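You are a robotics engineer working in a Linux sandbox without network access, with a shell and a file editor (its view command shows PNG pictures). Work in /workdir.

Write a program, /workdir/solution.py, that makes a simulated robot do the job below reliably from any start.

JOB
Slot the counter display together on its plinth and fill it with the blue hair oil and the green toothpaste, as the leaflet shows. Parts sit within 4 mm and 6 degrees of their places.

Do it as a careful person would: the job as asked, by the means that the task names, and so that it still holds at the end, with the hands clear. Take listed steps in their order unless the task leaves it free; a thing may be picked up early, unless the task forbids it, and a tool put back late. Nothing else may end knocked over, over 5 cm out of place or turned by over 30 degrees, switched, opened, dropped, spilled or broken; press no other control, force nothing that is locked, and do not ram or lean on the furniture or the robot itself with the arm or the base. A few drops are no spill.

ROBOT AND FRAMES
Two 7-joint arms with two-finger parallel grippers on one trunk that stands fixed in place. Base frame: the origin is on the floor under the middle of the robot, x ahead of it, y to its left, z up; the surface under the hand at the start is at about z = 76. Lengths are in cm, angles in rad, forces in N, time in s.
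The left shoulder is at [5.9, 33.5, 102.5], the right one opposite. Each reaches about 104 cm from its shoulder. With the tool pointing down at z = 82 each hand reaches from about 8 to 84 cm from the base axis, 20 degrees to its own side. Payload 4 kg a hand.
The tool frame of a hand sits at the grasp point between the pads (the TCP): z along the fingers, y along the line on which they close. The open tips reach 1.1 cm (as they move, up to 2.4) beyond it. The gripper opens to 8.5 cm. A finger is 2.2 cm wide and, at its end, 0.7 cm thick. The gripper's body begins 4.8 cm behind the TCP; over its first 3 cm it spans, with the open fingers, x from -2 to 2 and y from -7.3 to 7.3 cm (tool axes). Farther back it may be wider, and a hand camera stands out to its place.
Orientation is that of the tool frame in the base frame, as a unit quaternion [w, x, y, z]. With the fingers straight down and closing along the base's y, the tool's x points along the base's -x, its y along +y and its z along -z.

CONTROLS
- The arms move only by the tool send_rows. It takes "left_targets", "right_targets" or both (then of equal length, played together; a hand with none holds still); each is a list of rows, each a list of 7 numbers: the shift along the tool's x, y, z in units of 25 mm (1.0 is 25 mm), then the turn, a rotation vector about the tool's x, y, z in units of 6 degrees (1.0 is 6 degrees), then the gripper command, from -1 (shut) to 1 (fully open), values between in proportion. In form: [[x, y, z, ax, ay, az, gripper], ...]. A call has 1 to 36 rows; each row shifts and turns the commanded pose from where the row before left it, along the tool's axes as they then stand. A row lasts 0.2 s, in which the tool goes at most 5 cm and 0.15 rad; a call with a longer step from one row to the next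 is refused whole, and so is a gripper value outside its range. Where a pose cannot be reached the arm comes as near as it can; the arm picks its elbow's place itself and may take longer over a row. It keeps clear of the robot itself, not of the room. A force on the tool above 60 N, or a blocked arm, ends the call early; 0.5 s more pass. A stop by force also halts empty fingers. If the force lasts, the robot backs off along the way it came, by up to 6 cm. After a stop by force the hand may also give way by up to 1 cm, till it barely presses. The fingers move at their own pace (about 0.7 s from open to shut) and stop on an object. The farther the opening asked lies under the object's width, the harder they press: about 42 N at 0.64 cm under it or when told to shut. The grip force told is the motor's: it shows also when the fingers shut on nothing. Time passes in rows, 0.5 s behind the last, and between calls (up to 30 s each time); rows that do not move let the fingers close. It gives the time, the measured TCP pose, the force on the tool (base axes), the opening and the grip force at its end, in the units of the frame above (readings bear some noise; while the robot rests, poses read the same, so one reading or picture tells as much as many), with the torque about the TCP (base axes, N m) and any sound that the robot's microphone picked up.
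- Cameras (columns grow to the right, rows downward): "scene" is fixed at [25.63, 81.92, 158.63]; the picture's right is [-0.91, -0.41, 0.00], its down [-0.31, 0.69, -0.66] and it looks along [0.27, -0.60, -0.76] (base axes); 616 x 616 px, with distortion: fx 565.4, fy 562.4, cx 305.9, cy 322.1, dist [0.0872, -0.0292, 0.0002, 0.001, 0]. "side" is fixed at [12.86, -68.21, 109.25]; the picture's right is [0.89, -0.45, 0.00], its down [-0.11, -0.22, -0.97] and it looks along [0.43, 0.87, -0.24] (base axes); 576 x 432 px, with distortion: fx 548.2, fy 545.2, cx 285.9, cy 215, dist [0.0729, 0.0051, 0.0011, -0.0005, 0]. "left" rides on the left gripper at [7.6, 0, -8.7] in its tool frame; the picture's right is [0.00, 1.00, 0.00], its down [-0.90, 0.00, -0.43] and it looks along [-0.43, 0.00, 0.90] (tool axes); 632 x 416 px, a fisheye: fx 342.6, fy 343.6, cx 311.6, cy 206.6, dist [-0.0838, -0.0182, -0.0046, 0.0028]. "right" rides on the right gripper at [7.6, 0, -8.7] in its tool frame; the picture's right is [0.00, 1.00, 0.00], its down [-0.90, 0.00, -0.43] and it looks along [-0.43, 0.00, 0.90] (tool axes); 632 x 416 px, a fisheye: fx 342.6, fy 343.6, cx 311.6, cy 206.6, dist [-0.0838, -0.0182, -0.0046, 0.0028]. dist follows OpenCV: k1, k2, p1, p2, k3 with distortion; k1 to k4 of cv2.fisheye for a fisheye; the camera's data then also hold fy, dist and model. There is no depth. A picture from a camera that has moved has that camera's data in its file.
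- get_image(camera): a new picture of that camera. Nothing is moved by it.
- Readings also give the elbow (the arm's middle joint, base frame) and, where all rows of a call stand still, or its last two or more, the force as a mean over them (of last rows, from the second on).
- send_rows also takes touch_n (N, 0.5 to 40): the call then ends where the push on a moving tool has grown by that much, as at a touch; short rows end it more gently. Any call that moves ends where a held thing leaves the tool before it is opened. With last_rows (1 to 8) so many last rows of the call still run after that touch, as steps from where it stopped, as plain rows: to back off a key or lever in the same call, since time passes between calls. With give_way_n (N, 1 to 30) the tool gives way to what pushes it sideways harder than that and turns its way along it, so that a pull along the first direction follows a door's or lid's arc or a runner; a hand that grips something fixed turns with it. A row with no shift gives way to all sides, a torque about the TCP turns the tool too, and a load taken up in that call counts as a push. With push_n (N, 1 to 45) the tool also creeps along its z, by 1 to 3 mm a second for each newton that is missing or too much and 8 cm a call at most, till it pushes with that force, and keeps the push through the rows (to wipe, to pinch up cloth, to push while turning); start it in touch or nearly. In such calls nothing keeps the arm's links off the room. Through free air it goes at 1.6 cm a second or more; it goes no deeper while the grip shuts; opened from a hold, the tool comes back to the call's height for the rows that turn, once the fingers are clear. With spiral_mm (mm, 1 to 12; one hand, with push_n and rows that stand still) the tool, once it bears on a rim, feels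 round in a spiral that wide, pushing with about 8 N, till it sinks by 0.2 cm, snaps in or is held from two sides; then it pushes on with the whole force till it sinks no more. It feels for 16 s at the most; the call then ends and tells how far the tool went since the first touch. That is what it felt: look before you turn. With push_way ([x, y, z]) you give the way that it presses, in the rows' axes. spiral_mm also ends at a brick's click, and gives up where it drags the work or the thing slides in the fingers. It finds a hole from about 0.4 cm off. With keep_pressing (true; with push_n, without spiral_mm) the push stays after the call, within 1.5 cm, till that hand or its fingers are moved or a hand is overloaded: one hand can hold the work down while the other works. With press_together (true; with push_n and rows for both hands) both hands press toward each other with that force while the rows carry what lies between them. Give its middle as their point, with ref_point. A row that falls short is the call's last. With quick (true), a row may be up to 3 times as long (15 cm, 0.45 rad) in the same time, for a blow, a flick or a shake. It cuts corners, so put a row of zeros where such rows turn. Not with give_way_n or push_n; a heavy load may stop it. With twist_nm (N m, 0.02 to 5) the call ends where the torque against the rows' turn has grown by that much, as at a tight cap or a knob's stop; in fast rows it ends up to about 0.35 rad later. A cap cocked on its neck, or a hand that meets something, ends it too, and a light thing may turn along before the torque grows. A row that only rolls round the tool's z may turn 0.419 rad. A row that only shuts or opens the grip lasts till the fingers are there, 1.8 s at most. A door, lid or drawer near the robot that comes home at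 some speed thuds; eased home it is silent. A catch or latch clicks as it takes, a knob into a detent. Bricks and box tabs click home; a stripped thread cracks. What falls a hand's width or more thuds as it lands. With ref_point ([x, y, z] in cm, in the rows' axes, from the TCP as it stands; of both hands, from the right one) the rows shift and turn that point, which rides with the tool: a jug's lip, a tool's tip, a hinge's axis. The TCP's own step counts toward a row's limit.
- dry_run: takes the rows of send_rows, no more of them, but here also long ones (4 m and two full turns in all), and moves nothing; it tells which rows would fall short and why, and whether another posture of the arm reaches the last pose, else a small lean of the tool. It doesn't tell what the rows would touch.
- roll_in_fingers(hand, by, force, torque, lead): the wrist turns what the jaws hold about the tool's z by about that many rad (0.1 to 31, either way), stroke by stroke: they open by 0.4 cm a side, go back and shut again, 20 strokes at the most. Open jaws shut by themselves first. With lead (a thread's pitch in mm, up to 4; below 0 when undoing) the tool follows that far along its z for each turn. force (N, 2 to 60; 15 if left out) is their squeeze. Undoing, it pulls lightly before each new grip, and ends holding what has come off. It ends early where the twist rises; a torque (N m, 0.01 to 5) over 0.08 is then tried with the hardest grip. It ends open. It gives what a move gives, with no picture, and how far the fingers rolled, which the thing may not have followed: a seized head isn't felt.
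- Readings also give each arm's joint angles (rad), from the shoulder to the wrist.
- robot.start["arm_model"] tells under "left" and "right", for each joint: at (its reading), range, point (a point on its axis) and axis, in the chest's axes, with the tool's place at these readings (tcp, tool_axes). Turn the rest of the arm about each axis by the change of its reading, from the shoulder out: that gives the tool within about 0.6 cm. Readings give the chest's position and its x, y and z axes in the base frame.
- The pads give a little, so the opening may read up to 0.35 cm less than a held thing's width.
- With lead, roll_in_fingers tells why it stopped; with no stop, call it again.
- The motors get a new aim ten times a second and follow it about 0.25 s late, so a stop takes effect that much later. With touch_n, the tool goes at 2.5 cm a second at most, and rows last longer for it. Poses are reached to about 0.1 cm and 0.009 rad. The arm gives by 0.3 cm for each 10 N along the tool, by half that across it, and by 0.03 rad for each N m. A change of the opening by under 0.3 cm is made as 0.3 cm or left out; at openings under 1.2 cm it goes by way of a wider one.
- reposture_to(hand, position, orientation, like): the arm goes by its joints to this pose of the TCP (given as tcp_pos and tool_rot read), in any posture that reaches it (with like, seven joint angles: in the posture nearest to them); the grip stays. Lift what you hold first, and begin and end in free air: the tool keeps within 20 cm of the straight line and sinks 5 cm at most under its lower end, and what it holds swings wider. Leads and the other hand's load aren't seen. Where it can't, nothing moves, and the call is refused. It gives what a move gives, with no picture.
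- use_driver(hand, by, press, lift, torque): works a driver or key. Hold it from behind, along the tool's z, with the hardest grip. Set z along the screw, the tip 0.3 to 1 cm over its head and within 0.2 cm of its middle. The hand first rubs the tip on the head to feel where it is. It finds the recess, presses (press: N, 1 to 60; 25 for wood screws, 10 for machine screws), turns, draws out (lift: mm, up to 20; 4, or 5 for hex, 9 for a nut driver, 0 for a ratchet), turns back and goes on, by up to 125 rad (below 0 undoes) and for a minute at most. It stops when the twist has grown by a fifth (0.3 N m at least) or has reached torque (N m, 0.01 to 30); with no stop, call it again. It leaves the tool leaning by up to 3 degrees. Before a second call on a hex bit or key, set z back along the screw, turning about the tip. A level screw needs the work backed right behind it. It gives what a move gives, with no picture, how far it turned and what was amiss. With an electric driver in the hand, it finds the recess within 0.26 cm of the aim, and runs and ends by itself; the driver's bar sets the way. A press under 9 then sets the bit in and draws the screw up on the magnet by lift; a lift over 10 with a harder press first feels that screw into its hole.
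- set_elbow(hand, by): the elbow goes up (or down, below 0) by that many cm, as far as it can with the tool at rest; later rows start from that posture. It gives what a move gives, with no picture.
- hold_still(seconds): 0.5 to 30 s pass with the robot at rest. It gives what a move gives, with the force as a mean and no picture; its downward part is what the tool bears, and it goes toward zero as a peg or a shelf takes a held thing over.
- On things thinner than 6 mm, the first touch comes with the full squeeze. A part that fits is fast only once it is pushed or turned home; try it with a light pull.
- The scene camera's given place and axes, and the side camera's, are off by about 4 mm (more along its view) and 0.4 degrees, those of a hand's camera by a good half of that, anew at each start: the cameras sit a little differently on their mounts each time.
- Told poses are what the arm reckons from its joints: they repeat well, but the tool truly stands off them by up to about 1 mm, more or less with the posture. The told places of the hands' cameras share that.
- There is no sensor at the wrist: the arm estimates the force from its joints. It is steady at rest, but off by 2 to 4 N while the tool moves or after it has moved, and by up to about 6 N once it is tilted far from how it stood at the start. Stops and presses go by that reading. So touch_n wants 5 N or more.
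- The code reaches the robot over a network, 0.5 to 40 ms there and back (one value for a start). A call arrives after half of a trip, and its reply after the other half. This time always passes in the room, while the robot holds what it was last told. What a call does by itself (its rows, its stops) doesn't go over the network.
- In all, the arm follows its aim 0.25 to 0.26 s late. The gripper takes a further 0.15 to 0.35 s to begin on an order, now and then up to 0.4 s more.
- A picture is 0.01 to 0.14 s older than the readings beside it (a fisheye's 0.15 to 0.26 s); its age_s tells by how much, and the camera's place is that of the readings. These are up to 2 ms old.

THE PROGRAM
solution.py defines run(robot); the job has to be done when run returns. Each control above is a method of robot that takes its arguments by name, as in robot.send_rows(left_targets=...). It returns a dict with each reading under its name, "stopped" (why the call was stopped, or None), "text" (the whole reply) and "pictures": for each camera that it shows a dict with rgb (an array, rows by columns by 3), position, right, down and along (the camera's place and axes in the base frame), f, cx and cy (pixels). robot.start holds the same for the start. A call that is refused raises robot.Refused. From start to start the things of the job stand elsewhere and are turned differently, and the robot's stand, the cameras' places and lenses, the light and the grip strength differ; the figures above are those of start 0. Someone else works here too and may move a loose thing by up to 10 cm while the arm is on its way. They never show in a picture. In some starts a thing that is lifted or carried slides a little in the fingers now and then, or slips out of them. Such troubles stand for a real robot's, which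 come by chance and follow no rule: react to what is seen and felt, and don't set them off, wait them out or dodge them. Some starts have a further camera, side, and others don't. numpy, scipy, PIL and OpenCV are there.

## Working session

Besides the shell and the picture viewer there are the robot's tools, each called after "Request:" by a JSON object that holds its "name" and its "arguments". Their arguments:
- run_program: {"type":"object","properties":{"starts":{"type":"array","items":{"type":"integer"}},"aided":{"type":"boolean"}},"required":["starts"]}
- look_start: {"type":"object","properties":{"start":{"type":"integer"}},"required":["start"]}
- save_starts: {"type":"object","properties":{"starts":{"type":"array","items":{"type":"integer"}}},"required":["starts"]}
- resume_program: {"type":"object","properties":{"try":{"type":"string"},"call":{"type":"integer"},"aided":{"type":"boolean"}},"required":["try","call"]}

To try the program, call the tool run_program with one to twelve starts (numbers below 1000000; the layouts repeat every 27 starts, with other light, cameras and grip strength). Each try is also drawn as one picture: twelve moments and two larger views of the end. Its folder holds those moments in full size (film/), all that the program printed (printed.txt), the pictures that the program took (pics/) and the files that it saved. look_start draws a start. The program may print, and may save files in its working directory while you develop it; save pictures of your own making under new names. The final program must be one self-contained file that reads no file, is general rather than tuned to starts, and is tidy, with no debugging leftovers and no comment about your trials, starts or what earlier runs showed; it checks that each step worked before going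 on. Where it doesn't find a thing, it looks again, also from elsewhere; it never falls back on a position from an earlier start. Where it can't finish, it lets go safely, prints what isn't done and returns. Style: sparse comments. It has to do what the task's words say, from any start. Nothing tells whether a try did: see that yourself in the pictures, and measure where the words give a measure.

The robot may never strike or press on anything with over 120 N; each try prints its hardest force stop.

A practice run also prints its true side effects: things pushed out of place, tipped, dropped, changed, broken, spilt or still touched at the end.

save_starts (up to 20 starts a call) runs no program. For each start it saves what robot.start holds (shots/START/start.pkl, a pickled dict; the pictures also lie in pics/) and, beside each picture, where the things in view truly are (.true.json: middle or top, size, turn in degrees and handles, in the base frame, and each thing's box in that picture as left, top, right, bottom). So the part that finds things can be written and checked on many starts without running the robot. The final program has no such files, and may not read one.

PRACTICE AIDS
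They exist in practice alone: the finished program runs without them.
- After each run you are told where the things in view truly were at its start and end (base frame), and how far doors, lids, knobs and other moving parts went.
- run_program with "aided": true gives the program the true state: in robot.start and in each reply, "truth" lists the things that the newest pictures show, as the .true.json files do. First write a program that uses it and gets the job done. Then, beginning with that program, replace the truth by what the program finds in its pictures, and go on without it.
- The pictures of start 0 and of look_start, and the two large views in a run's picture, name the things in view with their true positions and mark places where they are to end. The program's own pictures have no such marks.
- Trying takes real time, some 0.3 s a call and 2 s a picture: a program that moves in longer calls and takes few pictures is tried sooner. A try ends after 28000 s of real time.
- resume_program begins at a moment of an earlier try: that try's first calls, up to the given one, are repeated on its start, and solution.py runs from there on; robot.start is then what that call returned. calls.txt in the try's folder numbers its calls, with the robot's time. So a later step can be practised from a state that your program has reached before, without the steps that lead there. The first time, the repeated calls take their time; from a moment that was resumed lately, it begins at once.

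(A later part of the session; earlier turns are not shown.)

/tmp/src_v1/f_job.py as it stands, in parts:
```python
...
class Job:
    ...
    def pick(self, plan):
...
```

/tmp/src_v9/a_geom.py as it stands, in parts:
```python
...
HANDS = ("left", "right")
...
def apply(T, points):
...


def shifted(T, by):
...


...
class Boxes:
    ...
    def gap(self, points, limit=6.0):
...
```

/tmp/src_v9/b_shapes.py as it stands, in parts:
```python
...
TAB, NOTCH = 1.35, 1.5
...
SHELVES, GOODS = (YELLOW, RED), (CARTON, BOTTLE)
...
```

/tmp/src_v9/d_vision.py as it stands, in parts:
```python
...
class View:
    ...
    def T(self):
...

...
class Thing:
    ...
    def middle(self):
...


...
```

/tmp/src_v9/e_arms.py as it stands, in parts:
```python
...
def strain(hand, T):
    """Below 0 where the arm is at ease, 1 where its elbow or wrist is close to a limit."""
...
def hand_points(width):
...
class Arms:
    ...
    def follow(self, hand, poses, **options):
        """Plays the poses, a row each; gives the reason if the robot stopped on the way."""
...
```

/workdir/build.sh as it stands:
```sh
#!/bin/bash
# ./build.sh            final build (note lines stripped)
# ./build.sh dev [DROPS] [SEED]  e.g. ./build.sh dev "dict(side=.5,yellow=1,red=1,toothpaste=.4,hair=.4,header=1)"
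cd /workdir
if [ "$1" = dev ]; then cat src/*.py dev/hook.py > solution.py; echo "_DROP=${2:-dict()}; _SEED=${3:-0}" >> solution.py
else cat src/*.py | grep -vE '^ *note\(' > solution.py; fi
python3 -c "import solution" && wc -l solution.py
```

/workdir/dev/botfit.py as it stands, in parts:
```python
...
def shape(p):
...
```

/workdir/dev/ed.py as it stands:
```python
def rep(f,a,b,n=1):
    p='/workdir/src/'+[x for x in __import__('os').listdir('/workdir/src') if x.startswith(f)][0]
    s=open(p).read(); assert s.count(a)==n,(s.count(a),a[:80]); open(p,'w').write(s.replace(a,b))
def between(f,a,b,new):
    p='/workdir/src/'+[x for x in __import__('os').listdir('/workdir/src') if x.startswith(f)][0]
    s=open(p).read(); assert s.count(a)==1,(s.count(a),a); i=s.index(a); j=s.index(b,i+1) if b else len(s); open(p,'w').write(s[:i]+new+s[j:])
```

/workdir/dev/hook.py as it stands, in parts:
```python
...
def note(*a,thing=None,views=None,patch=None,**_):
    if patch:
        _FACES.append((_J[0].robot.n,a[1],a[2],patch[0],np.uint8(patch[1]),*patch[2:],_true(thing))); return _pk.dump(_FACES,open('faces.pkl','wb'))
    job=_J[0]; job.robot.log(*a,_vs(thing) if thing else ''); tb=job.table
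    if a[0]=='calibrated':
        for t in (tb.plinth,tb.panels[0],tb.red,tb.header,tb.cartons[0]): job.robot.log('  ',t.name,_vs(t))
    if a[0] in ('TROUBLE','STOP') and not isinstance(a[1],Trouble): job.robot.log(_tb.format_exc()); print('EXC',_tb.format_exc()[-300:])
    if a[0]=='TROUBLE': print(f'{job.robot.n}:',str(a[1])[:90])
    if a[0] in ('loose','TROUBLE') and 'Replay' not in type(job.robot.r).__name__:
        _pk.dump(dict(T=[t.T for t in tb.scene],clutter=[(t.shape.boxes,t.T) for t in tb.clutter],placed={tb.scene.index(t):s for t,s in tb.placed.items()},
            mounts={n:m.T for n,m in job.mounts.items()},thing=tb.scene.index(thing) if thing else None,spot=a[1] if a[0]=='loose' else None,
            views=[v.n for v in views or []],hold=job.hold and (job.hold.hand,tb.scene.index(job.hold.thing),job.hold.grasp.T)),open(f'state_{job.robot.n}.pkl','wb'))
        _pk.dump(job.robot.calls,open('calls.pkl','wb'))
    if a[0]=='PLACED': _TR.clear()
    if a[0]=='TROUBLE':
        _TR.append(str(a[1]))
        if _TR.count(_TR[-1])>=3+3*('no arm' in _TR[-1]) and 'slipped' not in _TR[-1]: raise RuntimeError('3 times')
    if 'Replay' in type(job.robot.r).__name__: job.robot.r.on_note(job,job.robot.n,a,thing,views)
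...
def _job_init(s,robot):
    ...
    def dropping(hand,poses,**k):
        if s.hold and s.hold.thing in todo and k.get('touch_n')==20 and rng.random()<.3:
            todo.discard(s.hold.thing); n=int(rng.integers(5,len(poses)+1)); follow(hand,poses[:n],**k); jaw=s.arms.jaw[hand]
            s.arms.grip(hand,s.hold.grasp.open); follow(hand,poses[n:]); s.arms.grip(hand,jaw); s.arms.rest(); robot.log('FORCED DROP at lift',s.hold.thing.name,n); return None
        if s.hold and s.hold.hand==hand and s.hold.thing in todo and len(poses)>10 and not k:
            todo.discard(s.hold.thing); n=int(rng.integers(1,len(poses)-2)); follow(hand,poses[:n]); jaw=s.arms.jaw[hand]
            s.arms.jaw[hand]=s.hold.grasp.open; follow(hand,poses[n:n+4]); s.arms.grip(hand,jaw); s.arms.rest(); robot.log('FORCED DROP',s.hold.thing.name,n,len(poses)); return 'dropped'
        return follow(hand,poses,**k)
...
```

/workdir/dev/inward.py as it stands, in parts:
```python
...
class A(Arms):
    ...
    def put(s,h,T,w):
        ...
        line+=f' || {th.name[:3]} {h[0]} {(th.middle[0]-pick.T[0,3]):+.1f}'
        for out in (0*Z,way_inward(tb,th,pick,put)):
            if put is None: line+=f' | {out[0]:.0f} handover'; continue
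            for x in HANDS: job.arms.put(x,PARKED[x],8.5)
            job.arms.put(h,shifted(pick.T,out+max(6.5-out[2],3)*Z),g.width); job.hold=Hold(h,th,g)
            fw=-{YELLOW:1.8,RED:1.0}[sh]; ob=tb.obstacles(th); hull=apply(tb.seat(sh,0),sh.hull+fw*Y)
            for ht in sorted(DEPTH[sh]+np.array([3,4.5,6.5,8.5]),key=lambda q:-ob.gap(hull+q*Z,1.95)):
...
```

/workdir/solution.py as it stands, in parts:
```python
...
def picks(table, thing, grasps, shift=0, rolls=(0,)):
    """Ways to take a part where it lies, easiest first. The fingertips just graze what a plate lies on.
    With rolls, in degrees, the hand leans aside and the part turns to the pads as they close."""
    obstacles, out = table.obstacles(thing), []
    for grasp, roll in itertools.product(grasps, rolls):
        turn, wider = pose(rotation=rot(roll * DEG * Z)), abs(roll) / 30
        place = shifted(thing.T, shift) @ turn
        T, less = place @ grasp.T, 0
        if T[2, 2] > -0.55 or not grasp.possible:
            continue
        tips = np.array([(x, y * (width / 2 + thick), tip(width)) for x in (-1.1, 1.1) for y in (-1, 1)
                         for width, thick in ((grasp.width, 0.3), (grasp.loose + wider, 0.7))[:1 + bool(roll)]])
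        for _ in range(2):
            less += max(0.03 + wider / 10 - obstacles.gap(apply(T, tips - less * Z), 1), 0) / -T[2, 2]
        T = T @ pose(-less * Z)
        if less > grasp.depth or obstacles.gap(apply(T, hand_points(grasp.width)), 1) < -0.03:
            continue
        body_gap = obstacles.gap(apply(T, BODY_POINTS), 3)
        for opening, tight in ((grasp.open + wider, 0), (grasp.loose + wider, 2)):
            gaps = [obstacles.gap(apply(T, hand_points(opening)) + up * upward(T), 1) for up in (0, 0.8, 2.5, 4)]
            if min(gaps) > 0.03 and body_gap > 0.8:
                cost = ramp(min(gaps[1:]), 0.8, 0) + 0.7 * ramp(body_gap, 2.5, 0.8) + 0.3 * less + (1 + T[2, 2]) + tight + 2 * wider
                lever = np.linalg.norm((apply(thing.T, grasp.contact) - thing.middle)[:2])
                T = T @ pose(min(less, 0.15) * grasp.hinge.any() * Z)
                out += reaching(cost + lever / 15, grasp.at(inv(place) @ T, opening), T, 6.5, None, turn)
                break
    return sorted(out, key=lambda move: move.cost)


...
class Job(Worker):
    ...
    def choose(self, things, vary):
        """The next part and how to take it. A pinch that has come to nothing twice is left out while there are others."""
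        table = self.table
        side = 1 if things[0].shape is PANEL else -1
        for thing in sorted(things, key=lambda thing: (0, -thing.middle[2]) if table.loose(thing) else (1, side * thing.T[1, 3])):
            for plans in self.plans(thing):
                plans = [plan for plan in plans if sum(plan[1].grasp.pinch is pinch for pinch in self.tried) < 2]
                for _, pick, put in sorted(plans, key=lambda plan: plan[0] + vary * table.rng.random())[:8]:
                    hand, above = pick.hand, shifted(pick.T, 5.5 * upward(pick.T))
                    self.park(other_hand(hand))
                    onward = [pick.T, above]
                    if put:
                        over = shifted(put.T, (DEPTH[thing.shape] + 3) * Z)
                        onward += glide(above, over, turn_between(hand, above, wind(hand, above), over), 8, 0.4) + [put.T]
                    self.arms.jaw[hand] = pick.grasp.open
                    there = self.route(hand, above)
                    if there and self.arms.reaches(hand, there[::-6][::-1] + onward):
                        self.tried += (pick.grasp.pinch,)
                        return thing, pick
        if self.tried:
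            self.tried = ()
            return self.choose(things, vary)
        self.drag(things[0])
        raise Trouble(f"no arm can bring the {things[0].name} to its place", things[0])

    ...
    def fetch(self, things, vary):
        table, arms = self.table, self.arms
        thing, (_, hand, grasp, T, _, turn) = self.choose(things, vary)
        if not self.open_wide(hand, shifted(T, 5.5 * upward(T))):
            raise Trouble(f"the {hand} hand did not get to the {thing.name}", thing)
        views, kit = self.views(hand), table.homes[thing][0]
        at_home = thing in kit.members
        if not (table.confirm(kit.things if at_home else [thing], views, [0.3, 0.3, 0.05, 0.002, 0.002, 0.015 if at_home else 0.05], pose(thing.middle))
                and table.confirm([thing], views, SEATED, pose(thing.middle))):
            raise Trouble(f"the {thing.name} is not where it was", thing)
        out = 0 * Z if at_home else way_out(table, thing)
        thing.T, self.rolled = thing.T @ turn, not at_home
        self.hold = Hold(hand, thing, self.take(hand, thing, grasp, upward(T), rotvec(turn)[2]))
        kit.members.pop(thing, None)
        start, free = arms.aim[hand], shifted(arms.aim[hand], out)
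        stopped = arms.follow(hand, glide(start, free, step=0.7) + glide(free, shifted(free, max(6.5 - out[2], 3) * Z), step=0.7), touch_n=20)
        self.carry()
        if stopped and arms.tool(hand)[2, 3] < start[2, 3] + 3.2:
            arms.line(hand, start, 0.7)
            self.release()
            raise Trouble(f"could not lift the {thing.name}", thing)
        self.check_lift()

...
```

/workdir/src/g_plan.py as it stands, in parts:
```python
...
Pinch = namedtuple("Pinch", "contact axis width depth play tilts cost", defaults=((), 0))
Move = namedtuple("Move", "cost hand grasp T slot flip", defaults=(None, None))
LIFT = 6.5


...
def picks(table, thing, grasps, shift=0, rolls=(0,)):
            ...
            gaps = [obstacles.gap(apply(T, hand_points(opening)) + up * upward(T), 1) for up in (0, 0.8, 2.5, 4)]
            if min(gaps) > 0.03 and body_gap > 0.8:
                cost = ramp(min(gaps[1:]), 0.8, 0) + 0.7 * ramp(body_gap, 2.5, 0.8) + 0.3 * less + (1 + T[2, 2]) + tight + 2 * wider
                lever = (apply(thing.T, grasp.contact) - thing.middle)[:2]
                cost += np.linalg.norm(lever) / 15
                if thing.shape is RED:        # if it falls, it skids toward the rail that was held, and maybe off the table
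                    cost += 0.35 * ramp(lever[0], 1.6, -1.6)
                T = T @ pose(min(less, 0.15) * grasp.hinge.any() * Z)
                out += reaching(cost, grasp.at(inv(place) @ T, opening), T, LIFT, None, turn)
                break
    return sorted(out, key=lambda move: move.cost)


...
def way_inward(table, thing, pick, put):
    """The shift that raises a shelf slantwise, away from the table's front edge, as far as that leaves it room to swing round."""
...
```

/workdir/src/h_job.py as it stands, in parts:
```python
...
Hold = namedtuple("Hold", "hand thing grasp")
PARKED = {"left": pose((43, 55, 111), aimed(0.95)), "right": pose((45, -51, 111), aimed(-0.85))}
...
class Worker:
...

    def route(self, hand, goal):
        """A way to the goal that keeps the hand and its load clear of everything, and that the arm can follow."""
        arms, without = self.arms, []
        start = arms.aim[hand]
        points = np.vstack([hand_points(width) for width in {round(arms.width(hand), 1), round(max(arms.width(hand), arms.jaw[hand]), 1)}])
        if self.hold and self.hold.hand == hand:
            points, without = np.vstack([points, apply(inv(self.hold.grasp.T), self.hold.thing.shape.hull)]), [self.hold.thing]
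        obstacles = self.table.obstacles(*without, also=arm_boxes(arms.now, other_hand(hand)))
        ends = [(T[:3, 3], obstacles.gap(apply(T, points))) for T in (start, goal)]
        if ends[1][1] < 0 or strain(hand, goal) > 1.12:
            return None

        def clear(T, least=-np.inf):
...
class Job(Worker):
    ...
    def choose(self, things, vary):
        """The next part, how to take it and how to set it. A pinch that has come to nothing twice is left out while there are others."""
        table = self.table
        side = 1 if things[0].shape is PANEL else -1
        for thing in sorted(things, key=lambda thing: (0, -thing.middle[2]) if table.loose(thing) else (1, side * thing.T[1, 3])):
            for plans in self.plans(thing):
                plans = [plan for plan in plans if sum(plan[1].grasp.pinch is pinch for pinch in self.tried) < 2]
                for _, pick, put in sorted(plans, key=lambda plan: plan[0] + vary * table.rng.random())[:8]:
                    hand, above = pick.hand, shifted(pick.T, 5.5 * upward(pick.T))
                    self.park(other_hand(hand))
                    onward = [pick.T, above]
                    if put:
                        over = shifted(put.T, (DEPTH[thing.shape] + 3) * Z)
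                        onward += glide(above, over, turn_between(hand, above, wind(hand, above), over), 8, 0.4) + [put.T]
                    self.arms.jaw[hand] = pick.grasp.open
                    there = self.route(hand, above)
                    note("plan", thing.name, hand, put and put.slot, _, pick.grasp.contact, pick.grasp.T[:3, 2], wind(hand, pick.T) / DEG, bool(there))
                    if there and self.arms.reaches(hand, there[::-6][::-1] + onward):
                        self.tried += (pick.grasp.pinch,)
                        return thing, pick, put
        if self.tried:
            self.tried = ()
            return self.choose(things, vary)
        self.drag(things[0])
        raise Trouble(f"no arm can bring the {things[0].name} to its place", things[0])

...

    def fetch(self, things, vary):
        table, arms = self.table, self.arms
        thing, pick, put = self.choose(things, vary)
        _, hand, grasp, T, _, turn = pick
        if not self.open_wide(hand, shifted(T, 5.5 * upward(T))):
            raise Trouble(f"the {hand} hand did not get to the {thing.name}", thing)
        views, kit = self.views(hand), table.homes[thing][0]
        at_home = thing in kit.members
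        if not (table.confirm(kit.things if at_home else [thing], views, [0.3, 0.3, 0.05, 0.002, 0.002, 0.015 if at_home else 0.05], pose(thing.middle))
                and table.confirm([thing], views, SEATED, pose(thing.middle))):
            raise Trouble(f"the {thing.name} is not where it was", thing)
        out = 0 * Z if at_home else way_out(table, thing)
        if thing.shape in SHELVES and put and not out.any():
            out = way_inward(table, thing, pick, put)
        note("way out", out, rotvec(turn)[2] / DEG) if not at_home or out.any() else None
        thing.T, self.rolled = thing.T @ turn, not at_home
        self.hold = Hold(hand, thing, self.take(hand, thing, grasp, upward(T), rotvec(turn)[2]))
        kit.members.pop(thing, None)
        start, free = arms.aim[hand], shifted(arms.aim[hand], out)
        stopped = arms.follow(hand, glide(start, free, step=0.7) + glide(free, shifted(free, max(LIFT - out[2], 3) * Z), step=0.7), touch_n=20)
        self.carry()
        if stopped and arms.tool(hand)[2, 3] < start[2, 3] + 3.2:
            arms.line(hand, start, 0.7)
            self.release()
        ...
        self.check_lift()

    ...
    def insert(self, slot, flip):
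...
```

```bash
cd /workdir && for r in 9 10 11 12 13 14 15 16 17 18 19 23 24 25 26 27 28 29 30 31 32 33 34; do python3 dev/slides.py $r 2>/dev/null; done > /tmp/sl.txt; wc -l /tmp/sl.txt; for k in red yellow panel header; do echo "== $k"; awk -v k=$k '{n=split($0,a,";"); for(i=1;i<=n;i++) if(index(a[i]," "k" ")) {s=a[i]; sub(/^[0-9_a-z\/]*start[0-9]+/,"",s); print $1, s}}' /tmp/sl.txt | head -30; done
```

```text
97 /tmp/sl.txt
== red
/009_start2  157(+2) red [ 0.  -0.   0.3] F23
/010_start0  177(+5) red [ 0.  -0.   0.5] F42
/011_start7  806(+2) red [ 0.7 -1.3  3.7] F33
013_start31  176(+5) red [0.1 0.1 0.4] F18
016_start22  586(+2) red [ 0.7 -0.   3.2] F24
025_start10  347(+17) red [ 0.1 -0.  -0.7] F14
29_start113  197(+2) red [-0.  -0.1  1.2] F9
== yellow
/011_start7  668(+2) yellow [-1.4  1.1  3.4] F34
012_start19  141(+2) yellow [ 1.  -0.1  3.7] F25
012_start24  305(+2) yellow [0.1 0.  0.6] F20
015_start39  146(+5) yellow [ 0.  -0.   0.6] F26
016_start20  151(+5) yellow [ 0.1 -0.   0.6] F20
025_start18  92(+2) yellow [0.4 1.3 3.8] F26
025_start18  875(+2) yellow [-2.1 -0.   3.5] F26
/025_start4  380(+8) yellow [-0.3 -0.   0.5] F38
29_start111  156(+9) yellow [-0.   0.   0.4] F30
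29_start115  150(+9) yellow [-0.  -0.   0.6] F23
30_start111  154(+9) yellow [-0.   0.   0.4] F29
== panel
/009_start2  98(+5) panel [0.  0.4 0. ] F36
/010_start2  104(+6) panel [0.1 0.3 0.1] F36
/011_start7  104(+6) panel [0.3 0.1 0.7] F33
/012_start8  63(+6) panel [0.2 0.  0.4] F40
/012_start8  109(+3) panel [ 0.1 -0.2 -0.2] F40
/012_start8  110(+4) panel [-0.1  0.1 -1.2] F39
/012_start8  114(+8) panel [-0.7  0.  -0.8] F39
013_start37  61(+5) panel [0.2 0.1 0.5] F33
014_start39  60(+5) panel [ 0.5 -0.   0.6] F25
016_start17  62(+6) panel [0.2 0.  0.4] F37
016_start17  210(+14) panel [ 0.3 -0.  -0.1] F37
016_start21  60(+5) panel [0.4 0.  1. ] F32
017_start17  103(+5) panel [-0.1  0.1  0.4] F38
023_start25  63(+5) panel [-0.   0.1  0.4] F34
025_start10  94(+2) panel [ 1.9 -0.1  3.4] F20
025_start10  113(+21) panel [-0.2  0.4 -0.2] F20
025_start15  254(+2) panel [ 1.9 -1.5  3.3] F24
/025_start4  62(+2) panel [ 0.7 -0.   1.7] F38
026_start13  68(+9) panel [-0.1 -0.3  0.2] F32
/026_start4  129(+8) panel [-0.2 -0.   0.5] F38
/026_start4  191(+17) panel [-0.2  1.   2.6] F38
/026_start4  192(+18) panel [-0.6  1.4 -0.8] F39
/026_start4  193(+19) panel [-0.2 -2.3  0.3] F38
/026_start4  199(+25) panel [-0.5 -0.1 -1.1] F37
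/026_start4  216(+42) panel [0.  0.  0.4] F37
028_start21  56(+2) panel [0.3 0.  2. ] F32
29_start111  111(+10) panel [-0.1  0.1  0.7] F36
29_start113  240(+8) panel [-2.2  3.4 -0.2] F24
29_start115  64(+10) panel [-0.3  0.   0.6] F37
29_start116  78(+22) panel [-0.4  0.   0. ] F24
== header
014_start39  858(+5) header [-0.   0.1  0.6] F22
016_start21  1031(+5) header [0.  0.1 0.3] F29
028_start21  690(+9) header [0.1 0.  0.3] F29
028_start53  812(+22) header [-0.   0.   0.5] F22
29_start114  920(+2) header [ 0.9 -0.   2.7] F23
30_start119  1282(+9) header [ 0.1 -0.   0.4] F29
30_start124  972(+7) header [-0.8 -0.1  0.4] F20
34_start135  948(+2) header [0.3 0.  2.6] F34
```

```bash
cd /workdir && cp /tmp/src_v9/*.py src/ && python3 - <<'E'
import sys; sys.path.insert(0,'dev')
from ed import *
rep('g_','''Move = namedtuple("Move", "cost hand grasp T slot flip", defaults=(None, None))
''','''Move = namedtuple("Move", "cost hand grasp T slot flip", defaults=(None, None))
LIFT = 6.5
''')
rep('g_','T, 6.5, None, turn)','T, LIFT, None, turn)')
rep('h_','max(6.5 - out[2], 3)','max(LIFT - out[2], 3)')
rep('h_','                        return thing, pick\n','                        return thing, pick, put\n')
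rep('h_','''        thing, (_, hand, grasp, T, _, turn) = self.choose(things, vary)
''','''        thing, (_, hand, grasp, T, _, turn), put = self.choose(things, vary)
''')
rep('h_','"""The next part and how to take it. A','"""The next part, how to take it and how to set it. A')
rep('h_','def route(self, hand, goal):','def route(self, hand, goal, shift=0):')
rep('h_','"""A way to the goal that keeps the hand and its load clear of everything, and that the arm can follow."""','"""A way to the goal, after the shift, that keeps the hand and its load clear of everything, and that the arm can follow."""')
rep('h_','''        start = arms.aim[hand]
        points = np.vstack([hand_points(width)''','''        start = shifted(arms.aim[hand], shift)
        points = np.vstack([hand_points(width)''')
rep('h_','''        kit.members.pop(thing, None)
        start, free =''','''        kit.members.pop(thing, None)
        if thing.shape in SHELVES and put and not out.any():
            out = self.way_inward(shifted(put.T, (TAB + 3) * Z))
        start, free =''')
rep('h_','''    def fetch(self, things, vary):''','''    def way_inward(self, goal):
        """The shift that raises a held shelf slantwise, away from the table's front edge, without making its way on much higher."""
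        table, (hand, thing, grasp) = self.table, self.hold
        points = apply(thing.T, np.vstack([thing.shape.hull, apply(grasp.T, hand_points(grasp.width))]))
        obstacles, slant, options = table.obstacles(thing), X + Z / 2, [(-np.inf, 0)]
        for length in np.arange(0, min(table.homes[thing][0].stand.T[0, 3] + 4 - thing.middle[0], 8), 1.75):
            if length and obstacles.gap(points + length * slant, 3) < length / 4:
                break
            poses = self.route(hand, goal, length * X + LIFT * Z)
            if poses and strain(hand, poses[0]) < 0.9:
                options.append((length - max(T[2, 3] for T in poses), length))
        note("inward", options[1:])
        return max(options)[1] * slant

    def fetch(self, things, vary):''')
s=open('dev/inward.py').read()
s=s.replace("        for out in (0*Z,way_inward(tb,th,pick,put)):","        for x in HANDS: job.arms.put(x,PARKED[x],8.5)\n        job.arms.put(h,pick.T,g.width); job.hold=Hold(h,th,g); t0=__import__('time').time(); wi=job.way_inward(shifted(put.T,(TAB+3)*Z)); line+=' t%.1f'%(__import__('time').time()-t0)\n        for out in (0*Z,wi):")
open('dev/inward.py','w').write(s)
E
python3 dev/inward.py
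```

```text
17_20    edge 38 || yel r -0.0 t0.0 | in0 z25 x16..9 | in0 z25 x16..9 || red l +1.7 t0.1 | in0 z13 x9..5 | in2 z13 x10..5
17_17    edge 36 || yel l +0.0 t0.0 | in0 z25 x12..8 | in0 z25 x12..8 || red r +1.6 t0.1 | in0 z13 x5..4 | in5 z13 x10..4
16_22    edge 35 || yel l -0.0 t0.0 | in0 z12 x12..15 | in0 z12 x12..15 || red l +1.6 t0.1 | in0 z10 x5..15 | in5 z10 x10..15
16_21    edge 32 || yel l -0.0 t0.0 | in0 z15 x16..14 | in0 z15 x16..14 || red l +1.6 t0.1 | in0 z10 x9..14 | in7 z16 x16..14
14_53    edge 42 || yel l +0.0 t0.1 | in0 z15 x17..14 | in0 z15 x17..14 || red l +1.7 t0.1 | in0 z16 x9..13 | in7 z16 x16..13
13_39    edge 34 || yel l -0.0 t0.0 | in0 z18 x15..21 | in0 z18 x15..21 || red l +1.7 t0.1 | in0 z10 x7..17 | in7 z10 x14..17
13_37    edge 43 || yel l +0.0 t0.1 | in0 z15 x15..16 | in0 z15 x15..16 || red r +1.7 t0.1 | in0 z10 x8..12 | in7 z10 x15..12
13_31    edge 34 || yel l -0.0 t0.0 | in0 z15 x14..14 | in0 z15 x14..14 || red l +1.7 t0.1 | in0 z16 x6..15 | in7 z16 x13..15
12_8     edge 45 || yel l -0.0 t0.0 | in0 z21 x14..16 | in0 z21 x14..16 || red l +1.7 t0.1 | in0 z13 x7..12 | in7 z13 x14..12
12_24    edge 44 || yel l -0.0 t0.0 | in0 z21 x13..17 | in0 z21 x13..17 || red l +1.7 t0.1 | in0 z10 x6..13 | in7 z13 x13..13
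12_19    edge 42 || yel l +0.0 t0.0 | in0 z18 x12..18 | in0 z18 x12..18 || red l +1.7 t0.1 | in0 z10 x4..13 | in7 z10 x11..13
12_11    edge 44 || yel r -0.0 t0.0 | in0 z25 x14..16 | in0 z25 x14..16 || red r +1.6 t0.1 | in0 z13 x7..11 | in0 z13 x7..11
11_7     edge 34 || yel l +0.0 t0.0 | in0 z21 x15..15 | in0 z21 x15..15 || red l +1.7 t0.2 | in0 z23 x8..13 | in7 z23 x15..13
11_6     edge 27 || yel l -0.0 t0.0 | in0 z15 x19..14 | in0 z15 x19..14 || red r +1.7 t0.1 | in0 z10 x11..13 | in4 z10 x14..13
11_5     edge 40 || yel l -0.0 t0.0 | in0 z25 x18..18 | in0 z25 x18..18 || red l +1.7 t0.1 | in0 z13 x10..13 | in2 z13 x12..13
11_16    edge 31 || yel l +0.0 t0.1 | in0 z12 x17..15 | in0 z12 x17..15 || red l +1.7 t0.1 | in0 z10 x10..13 | in5 z10 x15..13
10_3     edge 28 || yel l -0.0 t0.0 | in0 z21 x19..20 | in0 z21 x19..20 || red r +1.7 t0.1 | in0 z10 x11..15 | in7 z13 x18..15
10_0     edge 33 || yel l -0.0 t0.1 | in0 z12 x16..15 | in0 z12 x16..15 || red l +1.6 t0.1 | in0 z10 x9..14 | in5 z10 x14..14
```

```bash
cd /workdir && python3 - <<'E'
s=open('dev/hook.py').read()
s=s.replace("    if a[0]=='PLACED': _TR.clear()\n","    if a[0]=='PLACED': _TR.clear()\n    if a[0]=='PLACED' and len(tb.placed)>=_DROP.get('upto',99): raise RuntimeError('upto')\n")
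s=s.replace("k.get('touch_n')==20 and rng.random()<.3:","k.get('touch_n')==20 and rng.random()<_DROP.get('lift',.3):")
s=s.replace("n=int(rng.integers(5,len(poses)+1))","n=int(rng.integers(max(5,len(poses)-4),len(poses)+1))")
open('dev/hook.py','w').write(s)
E
./build.sh dev "dict(upto=4)" && python3 dev/lint.py | tail
```

```text
2166 solution.py
undefined shape in top
undefined pinch in top
undefined side in top
undefined tilt in top
odd attrs ['as_matrix', 'as_quat', 'as_rotvec', 'create_group', 'default_rng', 'dry_run', 'format_exc', 'from_matrix', 'from_quat', 'from_rotvec', 'gaussian_filter', 'gaussian_filter1d', 'get_image', 'getrusage', 'hold_still', 'islice', 'map_coordinates', 'on_note', 'process_time', 'product', 'reposture_to', 'ru_maxrss', 'send_rows', 'sub', 'time']
unused ['__getattr__', 'first']
unused local search {'score'}
unused local strip {'s'}
```

Request:
{"name": "run_program", "arguments": {"starts": [319,53,135,20,17,24], "aided": true}}

```text
start 319: the program ran to its end; ended at 305 s after 225 calls; force stops 0; side effects: none; picture: runs/040_start319/film.png
truly, at the start (base frame, cm): display plinth middle [49.5, 14.4, 77.1], turned 2.0 degrees; blue side panel middle [54.8, 42.7, 84.8], turned -100.0 degrees; blue side panel middle [53.4, 34.8, 84.8], turned -100.0 degrees; red shelf middle [39.7, -15.1, 77.8], turned -78.0 degrees; yellow shelf middle [47.1, -13.5, 77.8], turned -78.0 degrees; header card middle [37.6, 40.4, 80.2], turned -91.0 degrees; blue hair oil bottle middle [61.2, -12.4, 81.8], turned -98.0 degrees; green toothpaste carton middle [67.2, -13.2, 82.1], turned -98.0 degrees; blue hair oil bottle middle [60.6, -17.1, 81.8], turned -98.0 degrees; green toothpaste carton middle [66.5,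 -18.0, 82.1], turned -98.0 degrees; blue hair oil bottle middle [59.9, -21.9, 81.8], turned -98.0 degrees; green toothpaste carton middle [65.9, -22.7, 82.1], turned -98.0 degrees; blue hair oil bottle middle [59.3, -26.7, 81.8], turned -98.0 degrees; green toothpaste carton middle [65.2, -27.5, 82.1], turned -98.0 degrees; blue hair oil bottle middle [58.6, -31.4, 81.8], turned -98.0 degrees; green toothpaste carton middle [64.6, -32.2, 82.1], turned -98.0 degrees
truly, at the end (base frame, cm): display plinth middle [49.5, 14.4, 77.1], turned 2.0 degrees; blue side panel middle [60.4, 14.7, 84.8], turned 2.0 degrees; blue side panel middle [38.8, 14.1, 84.8], turned 2.0 degrees; red shelf middle [49.6, 11.0, 81.4], turned 2.0 degrees; yellow shelf middle [49.6, 16.1, 83.4], turned 2.0 degrees; header card middle [37.6, 40.4, 80.2], turned -91.0 degrees; blue hair oil bottle middle [61.2, -12.4, 81.8], turned -98.0 degrees; green toothpaste carton middle [67.2, -13.2, 82.1], turned -98.0 degrees; blue hair oil bottle middle [60.6, -17.1, 81.8], turned -98.0 degrees; green toothpaste carton middle [66.5, -18.0, 82.1], turned -98.0 degrees; blue hair oil bottle middle [59.9, -21.9, 81.8], turned -98.0 degrees; green toothpaste carton middle [65.9, -22.7, 82.1], turned -98.0 degrees; blue hair oil bottle middle [59.3, -26.7, 81.8], turned -98.0 degrees; green toothpaste carton middle [65.2, -27.5, 82.1], turned -98.0 degrees; blue hair oil bottle middle [58.6, -31.4, 81.8], turned -98.0 degrees; green toothpaste carton middle [64.6, -32.2, 82.1], turned -98.0 degrees
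EXC =thing)
    ~~~~^^^^^^^^^^^^^^^^^^^^^^^^^^^^^^^^^^^^^^^^^
  File "solution.py", line 2096, in note
    if a[0]=='PLACED' and len(tb.placed)>=_DROP.get('upto',99): raise RuntimeError('upto')
                                                                ^^^^^^^^^^^^^^^^^^^^^^^^^^
RuntimeError: upto

Stopped: upto. Not in place: toothpaste carton, toothpaste carton, toothpaste carton, toothpaste carton, toothpaste carton, hair oil bottle, hair oil bottle, hair oil bottle, hair oil bottle, hair oil bottle, header card.
placed 4 worst [.17 .00]

start 53: the program ran to its end; ended at 332 s after 234 calls; force stops 0; side effects: none; picture: runs/040_start53/film.png
truly, at the start (base frame, cm): display plinth middle [56.1, 23.5, 77.1], turned -16.0 degrees; blue side panel middle [62.8, 55.3, 84.8], turned -100.0 degrees; blue side panel middle [61.4, 47.4, 84.8], turned -100.0 degrees; red shelf middle [51.4, -14.1, 77.8], turned -87.0 degrees; yellow shelf middle [59.0, -13.8, 77.8], turned -87.0 degrees; header card middle [47.4, 51.3, 80.2], turned -80.0 degrees; blue hair oil bottle middle [67.4, 4.6, 81.8], turned -93.0 degrees; green toothpaste carton middle [73.3, 4.3, 82.1], turned -93.0 degrees; blue hair oil bottle middle [67.1, -0.2, 81.8], turned -93.0 degrees; green toothpaste carton middle [73.1, -0.5, 82.1], turned -93.0 degrees; blue hair oil bottle middle [66.8, -5.0, 81.8], turned -93.0 degrees; green toothpaste carton middle [72.8, -5.3, 82.1], turned -93.0 degrees; blue hair oil bottle middle [66.6, -9.8, 81.8], turned -93.0 degrees; green toothpaste carton middle [72.6, -10.1, 82.1], turned -93.0 degrees; blue hair oil bottle middle [66.3, -14.6, 81.8], turned -93.0 degrees; green toothpaste carton middle [72.3, -14.9, 82.1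], turned -93.0 degrees
truly, at the end (base frame, cm): display plinth middle [56.1, 23.5, 77.1], turned -16.0 degrees; blue side panel middle [66.5, 20.4, 84.8], turned -16.0 degrees; blue side panel middle [45.8, 26.6, 84.8], turned -16.0 degrees; red shelf middle [55.2, 20.3, 81.4], turned -17.0 degrees; yellow shelf middle [56.6, 25.1, 83.4], turned 163.0 degrees; header card middle [47.4, 51.3, 80.2], turned -80.0 degrees; blue hair oil bottle middle [67.4, 4.6, 81.8], turned -93.0 degrees; green toothpaste carton middle [73.3, 4.3, 82.1], turned -93.0 degrees; blue hair oil bottle middle [67.1, -0.2, 81.8], turned -93.0 degrees; green toothpaste carton middle [73.1, -0.5, 82.1], turned -93.0 degrees; blue hair oil bottle middle [66.8, -5.0, 81.8], turned -93.0 degrees; green toothpaste carton middle [72.8, -5.3, 82.1], turned -93.0 degrees; blue hair oil bottle middle [66.6, -9.8, 81.8], turned -93.0 degrees; green toothpaste carton middle [72.6, -10.1, 82.1], turned -93.0 degrees; blue hair oil bottle middle [66.3, -14.6, 81.8], turned -93.0 degrees; green toothpaste carton middle [72.3, -14.9, 82.1], turned -93.0 degrees
EXC =thing)
    ~~~~^^^^^^^^^^^^^^^^^^^^^^^^^^^^^^^^^^^^^^^^^
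  File "solution.py", line 2096, in note
    if a[0]=='PLACED' and len(tb.placed)>=_DROP.get('upto',99): raise RuntimeError('upto')
                                                                ^^^^^^^^^^^^^^^^^^^^^^^^^^
RuntimeError: upto

Stopped: upto. Not in place: toothpaste carton, toothpaste carton, toothpaste carton, toothpaste carton, toothpaste carton, hair oil bottle, hair oil bottle, hair oil bottle, hair oil bottle, hair oil bottle, header card.
placed 4 worst [.16 1.00]

start 135: the program ran to its end; ended at 465 s after 304 calls; force stops 0; side effects: none; picture: runs/040_start135/film.png
truly, at the start (base frame, cm): display plinth middle [48.3, 18.1, 77.1], turned 161.0 degrees; blue side panel middle [54.1, 48.0, 84.8], turned -102.0 degrees; blue side panel middle [52.4, 40.2, 84.8], turned -102.0 degrees; red shelf middle [41.9, -12.6, 77.8], turned -82.0 degrees; yellow shelf middle [49.4, -11.5, 77.8], turned -82.0 degrees; header card middle [36.5, 47.8, 80.2], turned -96.0 degrees; blue hair oil bottle middle [62.2, -2.2, 81.8], turned -101.0 degrees; green toothpaste carton middle [68.1, -3.4, 82.1], turned -101.0 degrees; blue hair oil bottle middle [61.3, -6.9, 81.8], turned -101.0 degrees; green toothpaste carton middle [67.2, -8.1, 82.1], turned -101.0 degrees; blue hair oil bottle middle [60.4, -11.6, 81.8], turned -101.0 degrees; green toothpaste carton middle [66.3, -12.8, 82.1], turned -101.0 degrees; blue hair oil bottle middle [59.4, -16.4, 81.8], turned -101.0 degrees; green toothpaste carton middle [65.3, -17.5, 82.1], turned -101.0 degrees; blue hair oil bottle middle [58.5, -21.1, 81.8], turned -101.0 degrees; green toothpaste carton middle [64.4, -22.2, 82.1], turned -101.0 degrees
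truly, at the end (base frame, cm): display plinth middle [48.3, 18.1, 77.1], turned 161.0 degrees; blue side panel middle [58.5, 14.7, 84.8], turned -19.0 degrees; blue side panel middle [38.1, 21.6, 84.8], turned -19.0 degrees; red shelf middle [47.2, 14.9, 81.4], turned -19.0 degrees; yellow shelf middle [48.9, 19.7, 83.4], turned -18.0 degrees; header card middle [36.5, 47.8, 80.2], turned -96.0 degrees; blue hair oil bottle middle [62.2, -2.2, 81.8], turned -101.0 degrees; green toothpaste carton middle [68.1, -3.4, 82.1], turned -101.0 degrees; blue hair oil bottle middle [61.3, -6.9, 81.8], turned -101.0 degrees; green toothpaste carton middle [67.2, -8.1, 82.1], turned -101.0 degrees; blue hair oil bottle middle [60.4, -11.6, 81.8], turned -101.0 degrees; green toothpaste carton middle [66.3, -12.8, 82.1], turned -101.0 degrees; blue hair oil bottle middle [59.4, -16.4, 81.8], turned -101.0 degrees; green toothpaste carton middle [65.3, -17.5, 82.1], turned -101.0 degrees; blue hair oil bottle middle [58.5, -21.1, 81.8], turned -101.0 degrees; green toothpaste carton middle [64.4, -22.2, 82.1], turned -101.0 degrees
58: the side panel slipped out of the fingers
Setback: the side panel slipped out of the fingers.
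231: the red shelf slipped out of the fingers
Setback: the red shelf slipped out of the fingers.
EXC =thing)
    ~~~~^^^^^^^^^^^^^^^^^^^^^^^^^^^^^^^^^^^^^^^^^
  File "solution.py", line 2096, in note
    if a[0]=='PLACED' and len(tb.placed)>=_DROP.get('upto',99): raise RuntimeError('upto')
                                                                ^^^^^^^^^^^^^^^^^^^^^^^^^^
RuntimeError: upto

Stopped: upto. Not in place: toothpaste carton, toothpaste carton, toothpaste carton, toothpaste carton, toothpaste carton, hair oil bottle, hair oil bottle, hair oil bottle, hair oil bottle, hair oil bottle, header card.
placed 4 worst [.13 1.00]

start 20: the program ran to its end; ended at 311 s after 240 calls; force stops 0; side effects: none; picture: runs/040_start20/film.png
truly, at the start (base frame, cm): display plinth middle [46.8, 15.1, 77.1], turned -88.0 degrees; blue side panel middle [55.8, 43.8, 84.8], turned -61.0 degrees; blue side panel middle [59.6, 36.8, 84.8], turned -61.0 degrees; red shelf middle [46.4, -17.0, 77.8], turned -88.0 degrees; yellow shelf middle [54.0, -16.7, 77.8], turned -88.0 degrees; header card middle [41.4, 46.7, 80.2], turned -78.0 degrees; blue hair oil bottle middle [61.9, 1.2, 81.8], turned -85.0 degrees; green toothpaste carton middle [67.8, 1.7, 82.1], turned -85.0 degrees; blue hair oil bottle middle [62.3, -3.6, 81.8], turned -85.0 degrees; green toothpaste carton middle [68.3, -3.0, 82.1], turned -85.0 degrees; blue hair oil bottle middle [62.8, -8.4, 81.8], turned -85.0 degrees; green toothpaste carton middle [68.7, -7.8, 82.1], turned -85.0 degrees; blue hair oil bottle middle [63.2, -13.2, 81.8], turned -85.0 degrees; green toothpaste carton middle [69.2, -12.6, 82.1], turned -85.0 degrees; blue hair oil bottle middle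 [63.7, -17.9, 81.8], turned -85.0 degrees; green toothpaste carton middle [69.7, -17.4, 82.1], turned -85.0 degrees
truly, at the end (base frame, cm): display plinth middle [46.8, 15.1, 77.1], turned -88.0 degrees; blue side panel middle [46.4, 25.9, 84.8], turned -88.0 degrees; blue side panel middle [47.1, 4.3, 84.8], turned -88.0 degrees; red shelf middle [43.3, 15.1, 81.4], turned -88.0 degrees; yellow shelf middle [48.4, 15.1, 83.4], turned -88.0 degrees; header card middle [41.4, 46.7, 80.2], turned -78.0 degrees; blue hair oil bottle middle [61.9, 1.2, 81.8], turned -85.0 degrees; green toothpaste carton middle [67.8, 1.7, 82.1], turned -85.0 degrees; blue hair oil bottle middle [62.3, -3.6, 81.8], turned -85.0 degrees; green toothpaste carton middle [68.3, -3.0, 82.1], turned -85.0 degrees; blue hair oil bottle middle [62.8, -8.4, 81.8], turned -85.0 degrees; green toothpaste carton middle [68.7, -7.8, 82.1], turned -85.0 degrees; blue hair oil bottle middle [63.2, -13.2, 81.8], turned -85.0 degrees; green toothpaste carton middle [69.2, -12.6, 82.1], turned -85.0 degrees; blue hair oil bottle middle [63.7, -17.9, 81.8], turned -85.0 degrees; green toothpaste carton middle [69.7, -17.4, 82.1], turned -85.0 degrees
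EXC =thing)
    ~~~~^^^^^^^^^^^^^^^^^^^^^^^^^^^^^^^^^^^^^^^^^
  File "solution.py", line 2096, in note
    if a[0]=='PLACED' and len(tb.placed)>=_DROP.get('upto',99): raise RuntimeError('upto')
                                                                ^^^^^^^^^^^^^^^^^^^^^^^^^^
RuntimeError: upto

Stopped: upto. Not in place: toothpaste carton, toothpaste carton, toothpaste carton, toothpaste carton, toothpaste carton, hair oil bottle, hair oil bottle, hair oil bottle, hair oil bottle, hair oil bottle, header card.
placed 4 worst [.16 .00]

start 17: the program ran to its end; ended at 408 s after 285 calls; force stops 0; side effects: none; picture: runs/040_start17/film.png
truly, at the start (base frame, cm): display plinth middle [44.0, 23.3, 77.1], turned 93.0 degrees; blue side panel middle [51.3, 53.8, 84.8], turned -88.0 degrees; blue side panel middle [51.6, 45.8, 84.8], turned -88.0 degrees; red shelf middle [40.2, -4.8, 77.8], turned -81.0 degrees; yellow shelf middle [47.7, -3.6, 77.8], turned -81.0 degrees; header card middle [39.0, 51.7, 80.2], turned -93.0 degrees; blue hair oil bottle middle [58.2, 8.6, 81.8], turned -81.0 degrees; green toothpaste carton middle [64.2, 9.5, 82.1], turned -81.0 degrees; blue hair oil bottle middle [58.9, 3.8, 81.8], turned -81.0 degrees; green toothpaste carton middle [64.9, 4.7, 82.1], turned -81.0 degrees; blue hair oil bottle middle [59.7, -0.9, 81.8], turned -81.0 degrees; green toothpaste carton middle [65.6, 0.0, 82.1], turned -81.0 degrees; blue hair oil bottle middle [60.4, -5.7, 81.8], turned -81.0 degrees; green toothpaste carton middle [66.3, -4.8, 82.1], turned -81.0 degrees; blue hair oil bottle middle [61.1, -10.4, 81.8], turned -81.0 degrees; green toothpaste carton middle [67.0, -9.5, 82.1], turned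 -81.0 degrees
truly, at the end (base frame, cm): display plinth middle [44.0, 23.2, 77.1], turned 93.0 degrees; blue side panel middle [43.4, 34.0, 84.8], turned -87.0 degrees; blue side panel middle [44.7, 12.4, 84.8], turned -87.0 degrees; red shelf middle [40.7, 22.9, 81.4], turned -86.0 degrees; yellow shelf middle [45.8, 23.4, 83.4], turned -87.0 degrees; header card middle [39.0, 51.7, 80.2], turned -93.0 degrees; blue hair oil bottle middle [58.2, 8.6, 81.8], turned -81.0 degrees; green toothpaste carton middle [64.2, 9.5, 82.1], turned -81.0 degrees; blue hair oil bottle middle [58.9, 3.8, 81.8], turned -81.0 degrees; green toothpaste carton middle [64.9, 4.7, 82.1], turned -81.0 degrees; blue hair oil bottle middle [59.7, -0.9, 81.8], turned -81.0 degrees; green toothpaste carton middle [65.6, 0.0, 82.1], turned -81.0 degrees; blue hair oil bottle middle [60.4, -5.7, 81.8], turned -81.0 degrees; green toothpaste carton middle [66.3, -4.8, 82.1], turned -81.0 degrees; blue hair oil bottle middle [61.1, -10.4, 81.8], turned -81.0 degrees; green toothpaste carton middle [67.0, -9.5, 82.1], turned -81.0 degrees
EXC =thing)
    ~~~~^^^^^^^^^^^^^^^^^^^^^^^^^^^^^^^^^^^^^^^^^
  File "solution.py", line 2096, in note
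    if a[0]=='PLACED' and len(tb.placed)>=_DROP.get('upto',99): raise RuntimeError('upto')
                                                                ^^^^^^^^^^^^^^^^^^^^^^^^^^
RuntimeError: upto

Stopped: upto. Not in place: toothpaste carton, toothpaste carton, toothpaste carton, toothpaste carton, toothpaste carton, hair oil bottle, hair oil bottle, hair oil bottle, hair oil bottle, hair oil bottle, header card.
placed 4 worst [.16 1.00]

start 24: the program ran to its end; ended at 325 s after 237 calls; force stops 0; side effects: none; picture: runs/040_start24/film.png
truly, at the start (base frame, cm): display plinth middle [61.5, 23.6, 77.1], turned -94.0 degrees; blue side panel middle [64.3, 56.0, 84.8], turned -74.0 degrees; blue side panel middle [66.5, 48.3, 84.8], turned -74.0 degrees; red shelf middle [49.6, -9.4, 77.8], turned -85.0 degrees; yellow shelf middle [57.1, -8.8, 77.8], turned -85.0 degrees; header card middle [47.7, 52.2, 80.2], turned -101.0 degrees; blue hair oil bottle middle [68.0, -1.0, 81.8], turned -92.0 degrees; green toothpaste carton middle [74.0, -1.3, 82.1], turned -92.0 degrees; blue hair oil bottle middle [67.8, -5.8, 81.8], turned -92.0 degrees; green toothpaste carton middle [73.8, -6.1, 82.1], turned -92.0 degrees; blue hair oil bottle middle [67.6, -10.6, 81.8], turned -92.0 degrees; green toothpaste carton middle [73.6, -10.9, 82.1], turned -92.0 degrees; blue hair oil bottle middle [67.4, -15.4, 81.8], turned -92.0 degrees; green toothpaste carton middle [73.3, -15.7, 82.1], turned -92.0 degrees; blue hair oil bottle middle [67.1, -20.2, 81.8], turned -92.0 degrees; green toothpaste carton middle [73.1, -20.5, 82.1], turned -92.0 degrees
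truly, at the end (base frame, cm): display plinth middle [61.5, 23.5, 77.1], turned -93.0 degrees; blue side panel middle [62.2, 34.3, 84.8], turned -93.0 degrees; blue side panel middle [60.9, 12.7, 84.8], turned -93.0 degrees; red shelf middle [58.2, 23.7, 81.4], turned -93.0 degrees; yellow shelf middle [63.2, 23.3, 83.4], turned -93.0 degrees; header card middle [47.7, 52.2, 80.2], turned -101.0 degrees; blue hair oil bottle middle [68.0, -1.0, 81.8], turned -92.0 degrees; green toothpaste carton middle [74.0, -1.3, 82.1], turned -92.0 degrees; blue hair oil bottle middle [67.8, -5.8, 81.8], turned -92.0 degrees; green toothpaste carton middle [73.8, -6.1, 82.1], turned -92.0 degrees; blue hair oil bottle middle [67.6, -10.6, 81.8], turned -92.0 degrees; green toothpaste carton middle [73.6, -10.9, 82.1], turned -92.0 degrees; blue hair oil bottle middle [67.4, -15.4, 81.8], turned -92.0 degrees; green toothpaste carton middle [73.3, -15.7, 82.1], turned -92.0 degrees; blue hair oil bottle middle [67.1, -20.2, 81.8], turned -92.0 degrees; green toothpaste carton middle [73.1, -20.5, 82.1], turned -92.0 degrees
EXC =thing)
    ~~~~^^^^^^^^^^^^^^^^^^^^^^^^^^^^^^^^^^^^^^^^^
  File "solution.py", line 2096, in note
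    if a[0]=='PLACED' and len(tb.placed)>=_DROP.get('upto',99): raise RuntimeError('upto')
                                                                ^^^^^^^^^^^^^^^^^^^^^^^^^^
RuntimeError: upto

Stopped: upto. Not in place: toothpaste carton, toothpaste carton, toothpaste carton, toothpaste carton, toothpaste carton, hair oil bottle, hair oil bottle, hair oil bottle, hair oil bottle, hair oil bottle, header card.
placed 4 worst [.14 .00]
```

```bash
cd /workdir && grep -h -E "inward|lifted" runs/040_*/log.txt | grep -A1 inward | grep -v '^--' | cut -c1-130 | paste - - | head -20; grep -A14 "left the tool" runs/040_start135/log.txt | cut -c1-170 | tail -16; ./build.sh dev "dict(upto=4,red=1,lift=1)"
```

```text
[179 t282 p46] inward [[-97.60 .00]] 	[184 t286 p49] lifted True 
[229 t348 p58] inward [[-86.74 .00] [-84.99 1.75] [-83.24 3.50] [-81.49 5.25] [-79.74 7.00]] 	[272 t420 p66] inward [[-86.90 .00]] 
[277 t424 p69] lifted True 	[157 t262 p35] inward [[-97.52 .00]] 
[162 t266 p38] lifted True 	[213 t328 p47] inward [[-89.80 .00] [-88.05 1.75] [-86.30 3.50] [-84.55 5.25] [-88.80 7.00]] 
[218 t333 p50] lifted True 	[142 t201 p35] inward [[-97.49 .00]] 
[147 t205 p38] lifted True 	[199 t265 p55] inward [[-89.67 .00] [-87.92 1.75] [-96.17 3.50] [-94.42 5.25] [-92.67 7.00]] 
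[204 t270 p58] lifted True 	[147 t224 p35] inward [[-97.52 .00]] 
[152 t228 p38] lifted True 	[205 t283 p55] inward [[-89.77 .00] [-88.02 1.75] [-86.27 3.50] [-84.52 5.25] [-82.77 7.00]] 
[210 t289 p58] lifted True 	[143 t202 p43] inward [[-97.51 .00]] 
[148 t206 p46] lifted True 	[193 t258 p55] inward [[-86.77 .00] [-85.02 1.75] [-83.27 3.50] [-81.52 5.25] [-82.77 7.00]] 
[198 t264 p58] lifted True 	[145 t217 p43] inward [[-97.63 .00]] 
[150 t221 p46] lifted True 	[196 t277 p55] inward [[-92.74 .00] [-90.99 1.75] [-89.24 3.50] [-87.49 5.25] [-85.74 7.00]] 
[201 t283 p58] lifted True 	
--
[230 t352 p58] STOPPED send_rows stopped in row 13 (left hand): the held thing left the tool; the commanded pose is now the measured one
[231 t354 p58] TROUBLE the red shelf slipped out of the fingers 
[244 t371 p62] spot [49.00 -23.00 78.00] 
[248 t377 p63] spot [49.50 -23.00 78.00] 
[248 t377 p63] loose [49.50 -23.00 78.00] [.77 .74] [.89 .89 .89] | T 48.9 -12.9 77.8 y-84 t0 d[-.03 -.00 .01] 0.3
[258 t399 p65] confirm plinth 4 <-.05 .09 .01|0.0 0.1 0.0> .84 2284.08 
[258 t399 p65] confirm yellow shelf 1 <.06 -.02 .04|-0.4 -0.2 -0.2> .84 1070.84 
[261 t404 p65] plan red shelf right 0 .31 [.00 1.66 .25] [-.00 .00 -1.00] 289.87 True 
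[266 t413 p66] confirm red shelf 1 <-.01 .04 .10|0.1 0.0 -0.4> .87 335.01 
[266 t413 p66] confirm red shelf 1 <-.00 -.00 .01|0.1 -0.0 0.0> .88 335.01 
[266 t413 p66] way out [.00 .00 .00] .00 
[269 t417 p66] before grip None <-.00 -.02 .05|0.2 0.1 -0.2> | T 48.9 -12.9 77.8 y-84 t0 d[-.04 .03 .12] -0.0
[271 t420 p66] gripped 1.11 23.30 [.70 .00 2.10] | T 48.8 -12.9 77.8 y-84 t0 d[.06 .03 .12] -0.0
[272 t420 p66] inward [[-86.90 .00]] 
[277 t424 p69] load <.06 .04 -.06|-0.0 -0.1 -0.6> [1.01 .97]  | T 48.8 -12.9 84.3 y-84 t0 d[.02 .01 .08] 0.2
2166 solution.py
```

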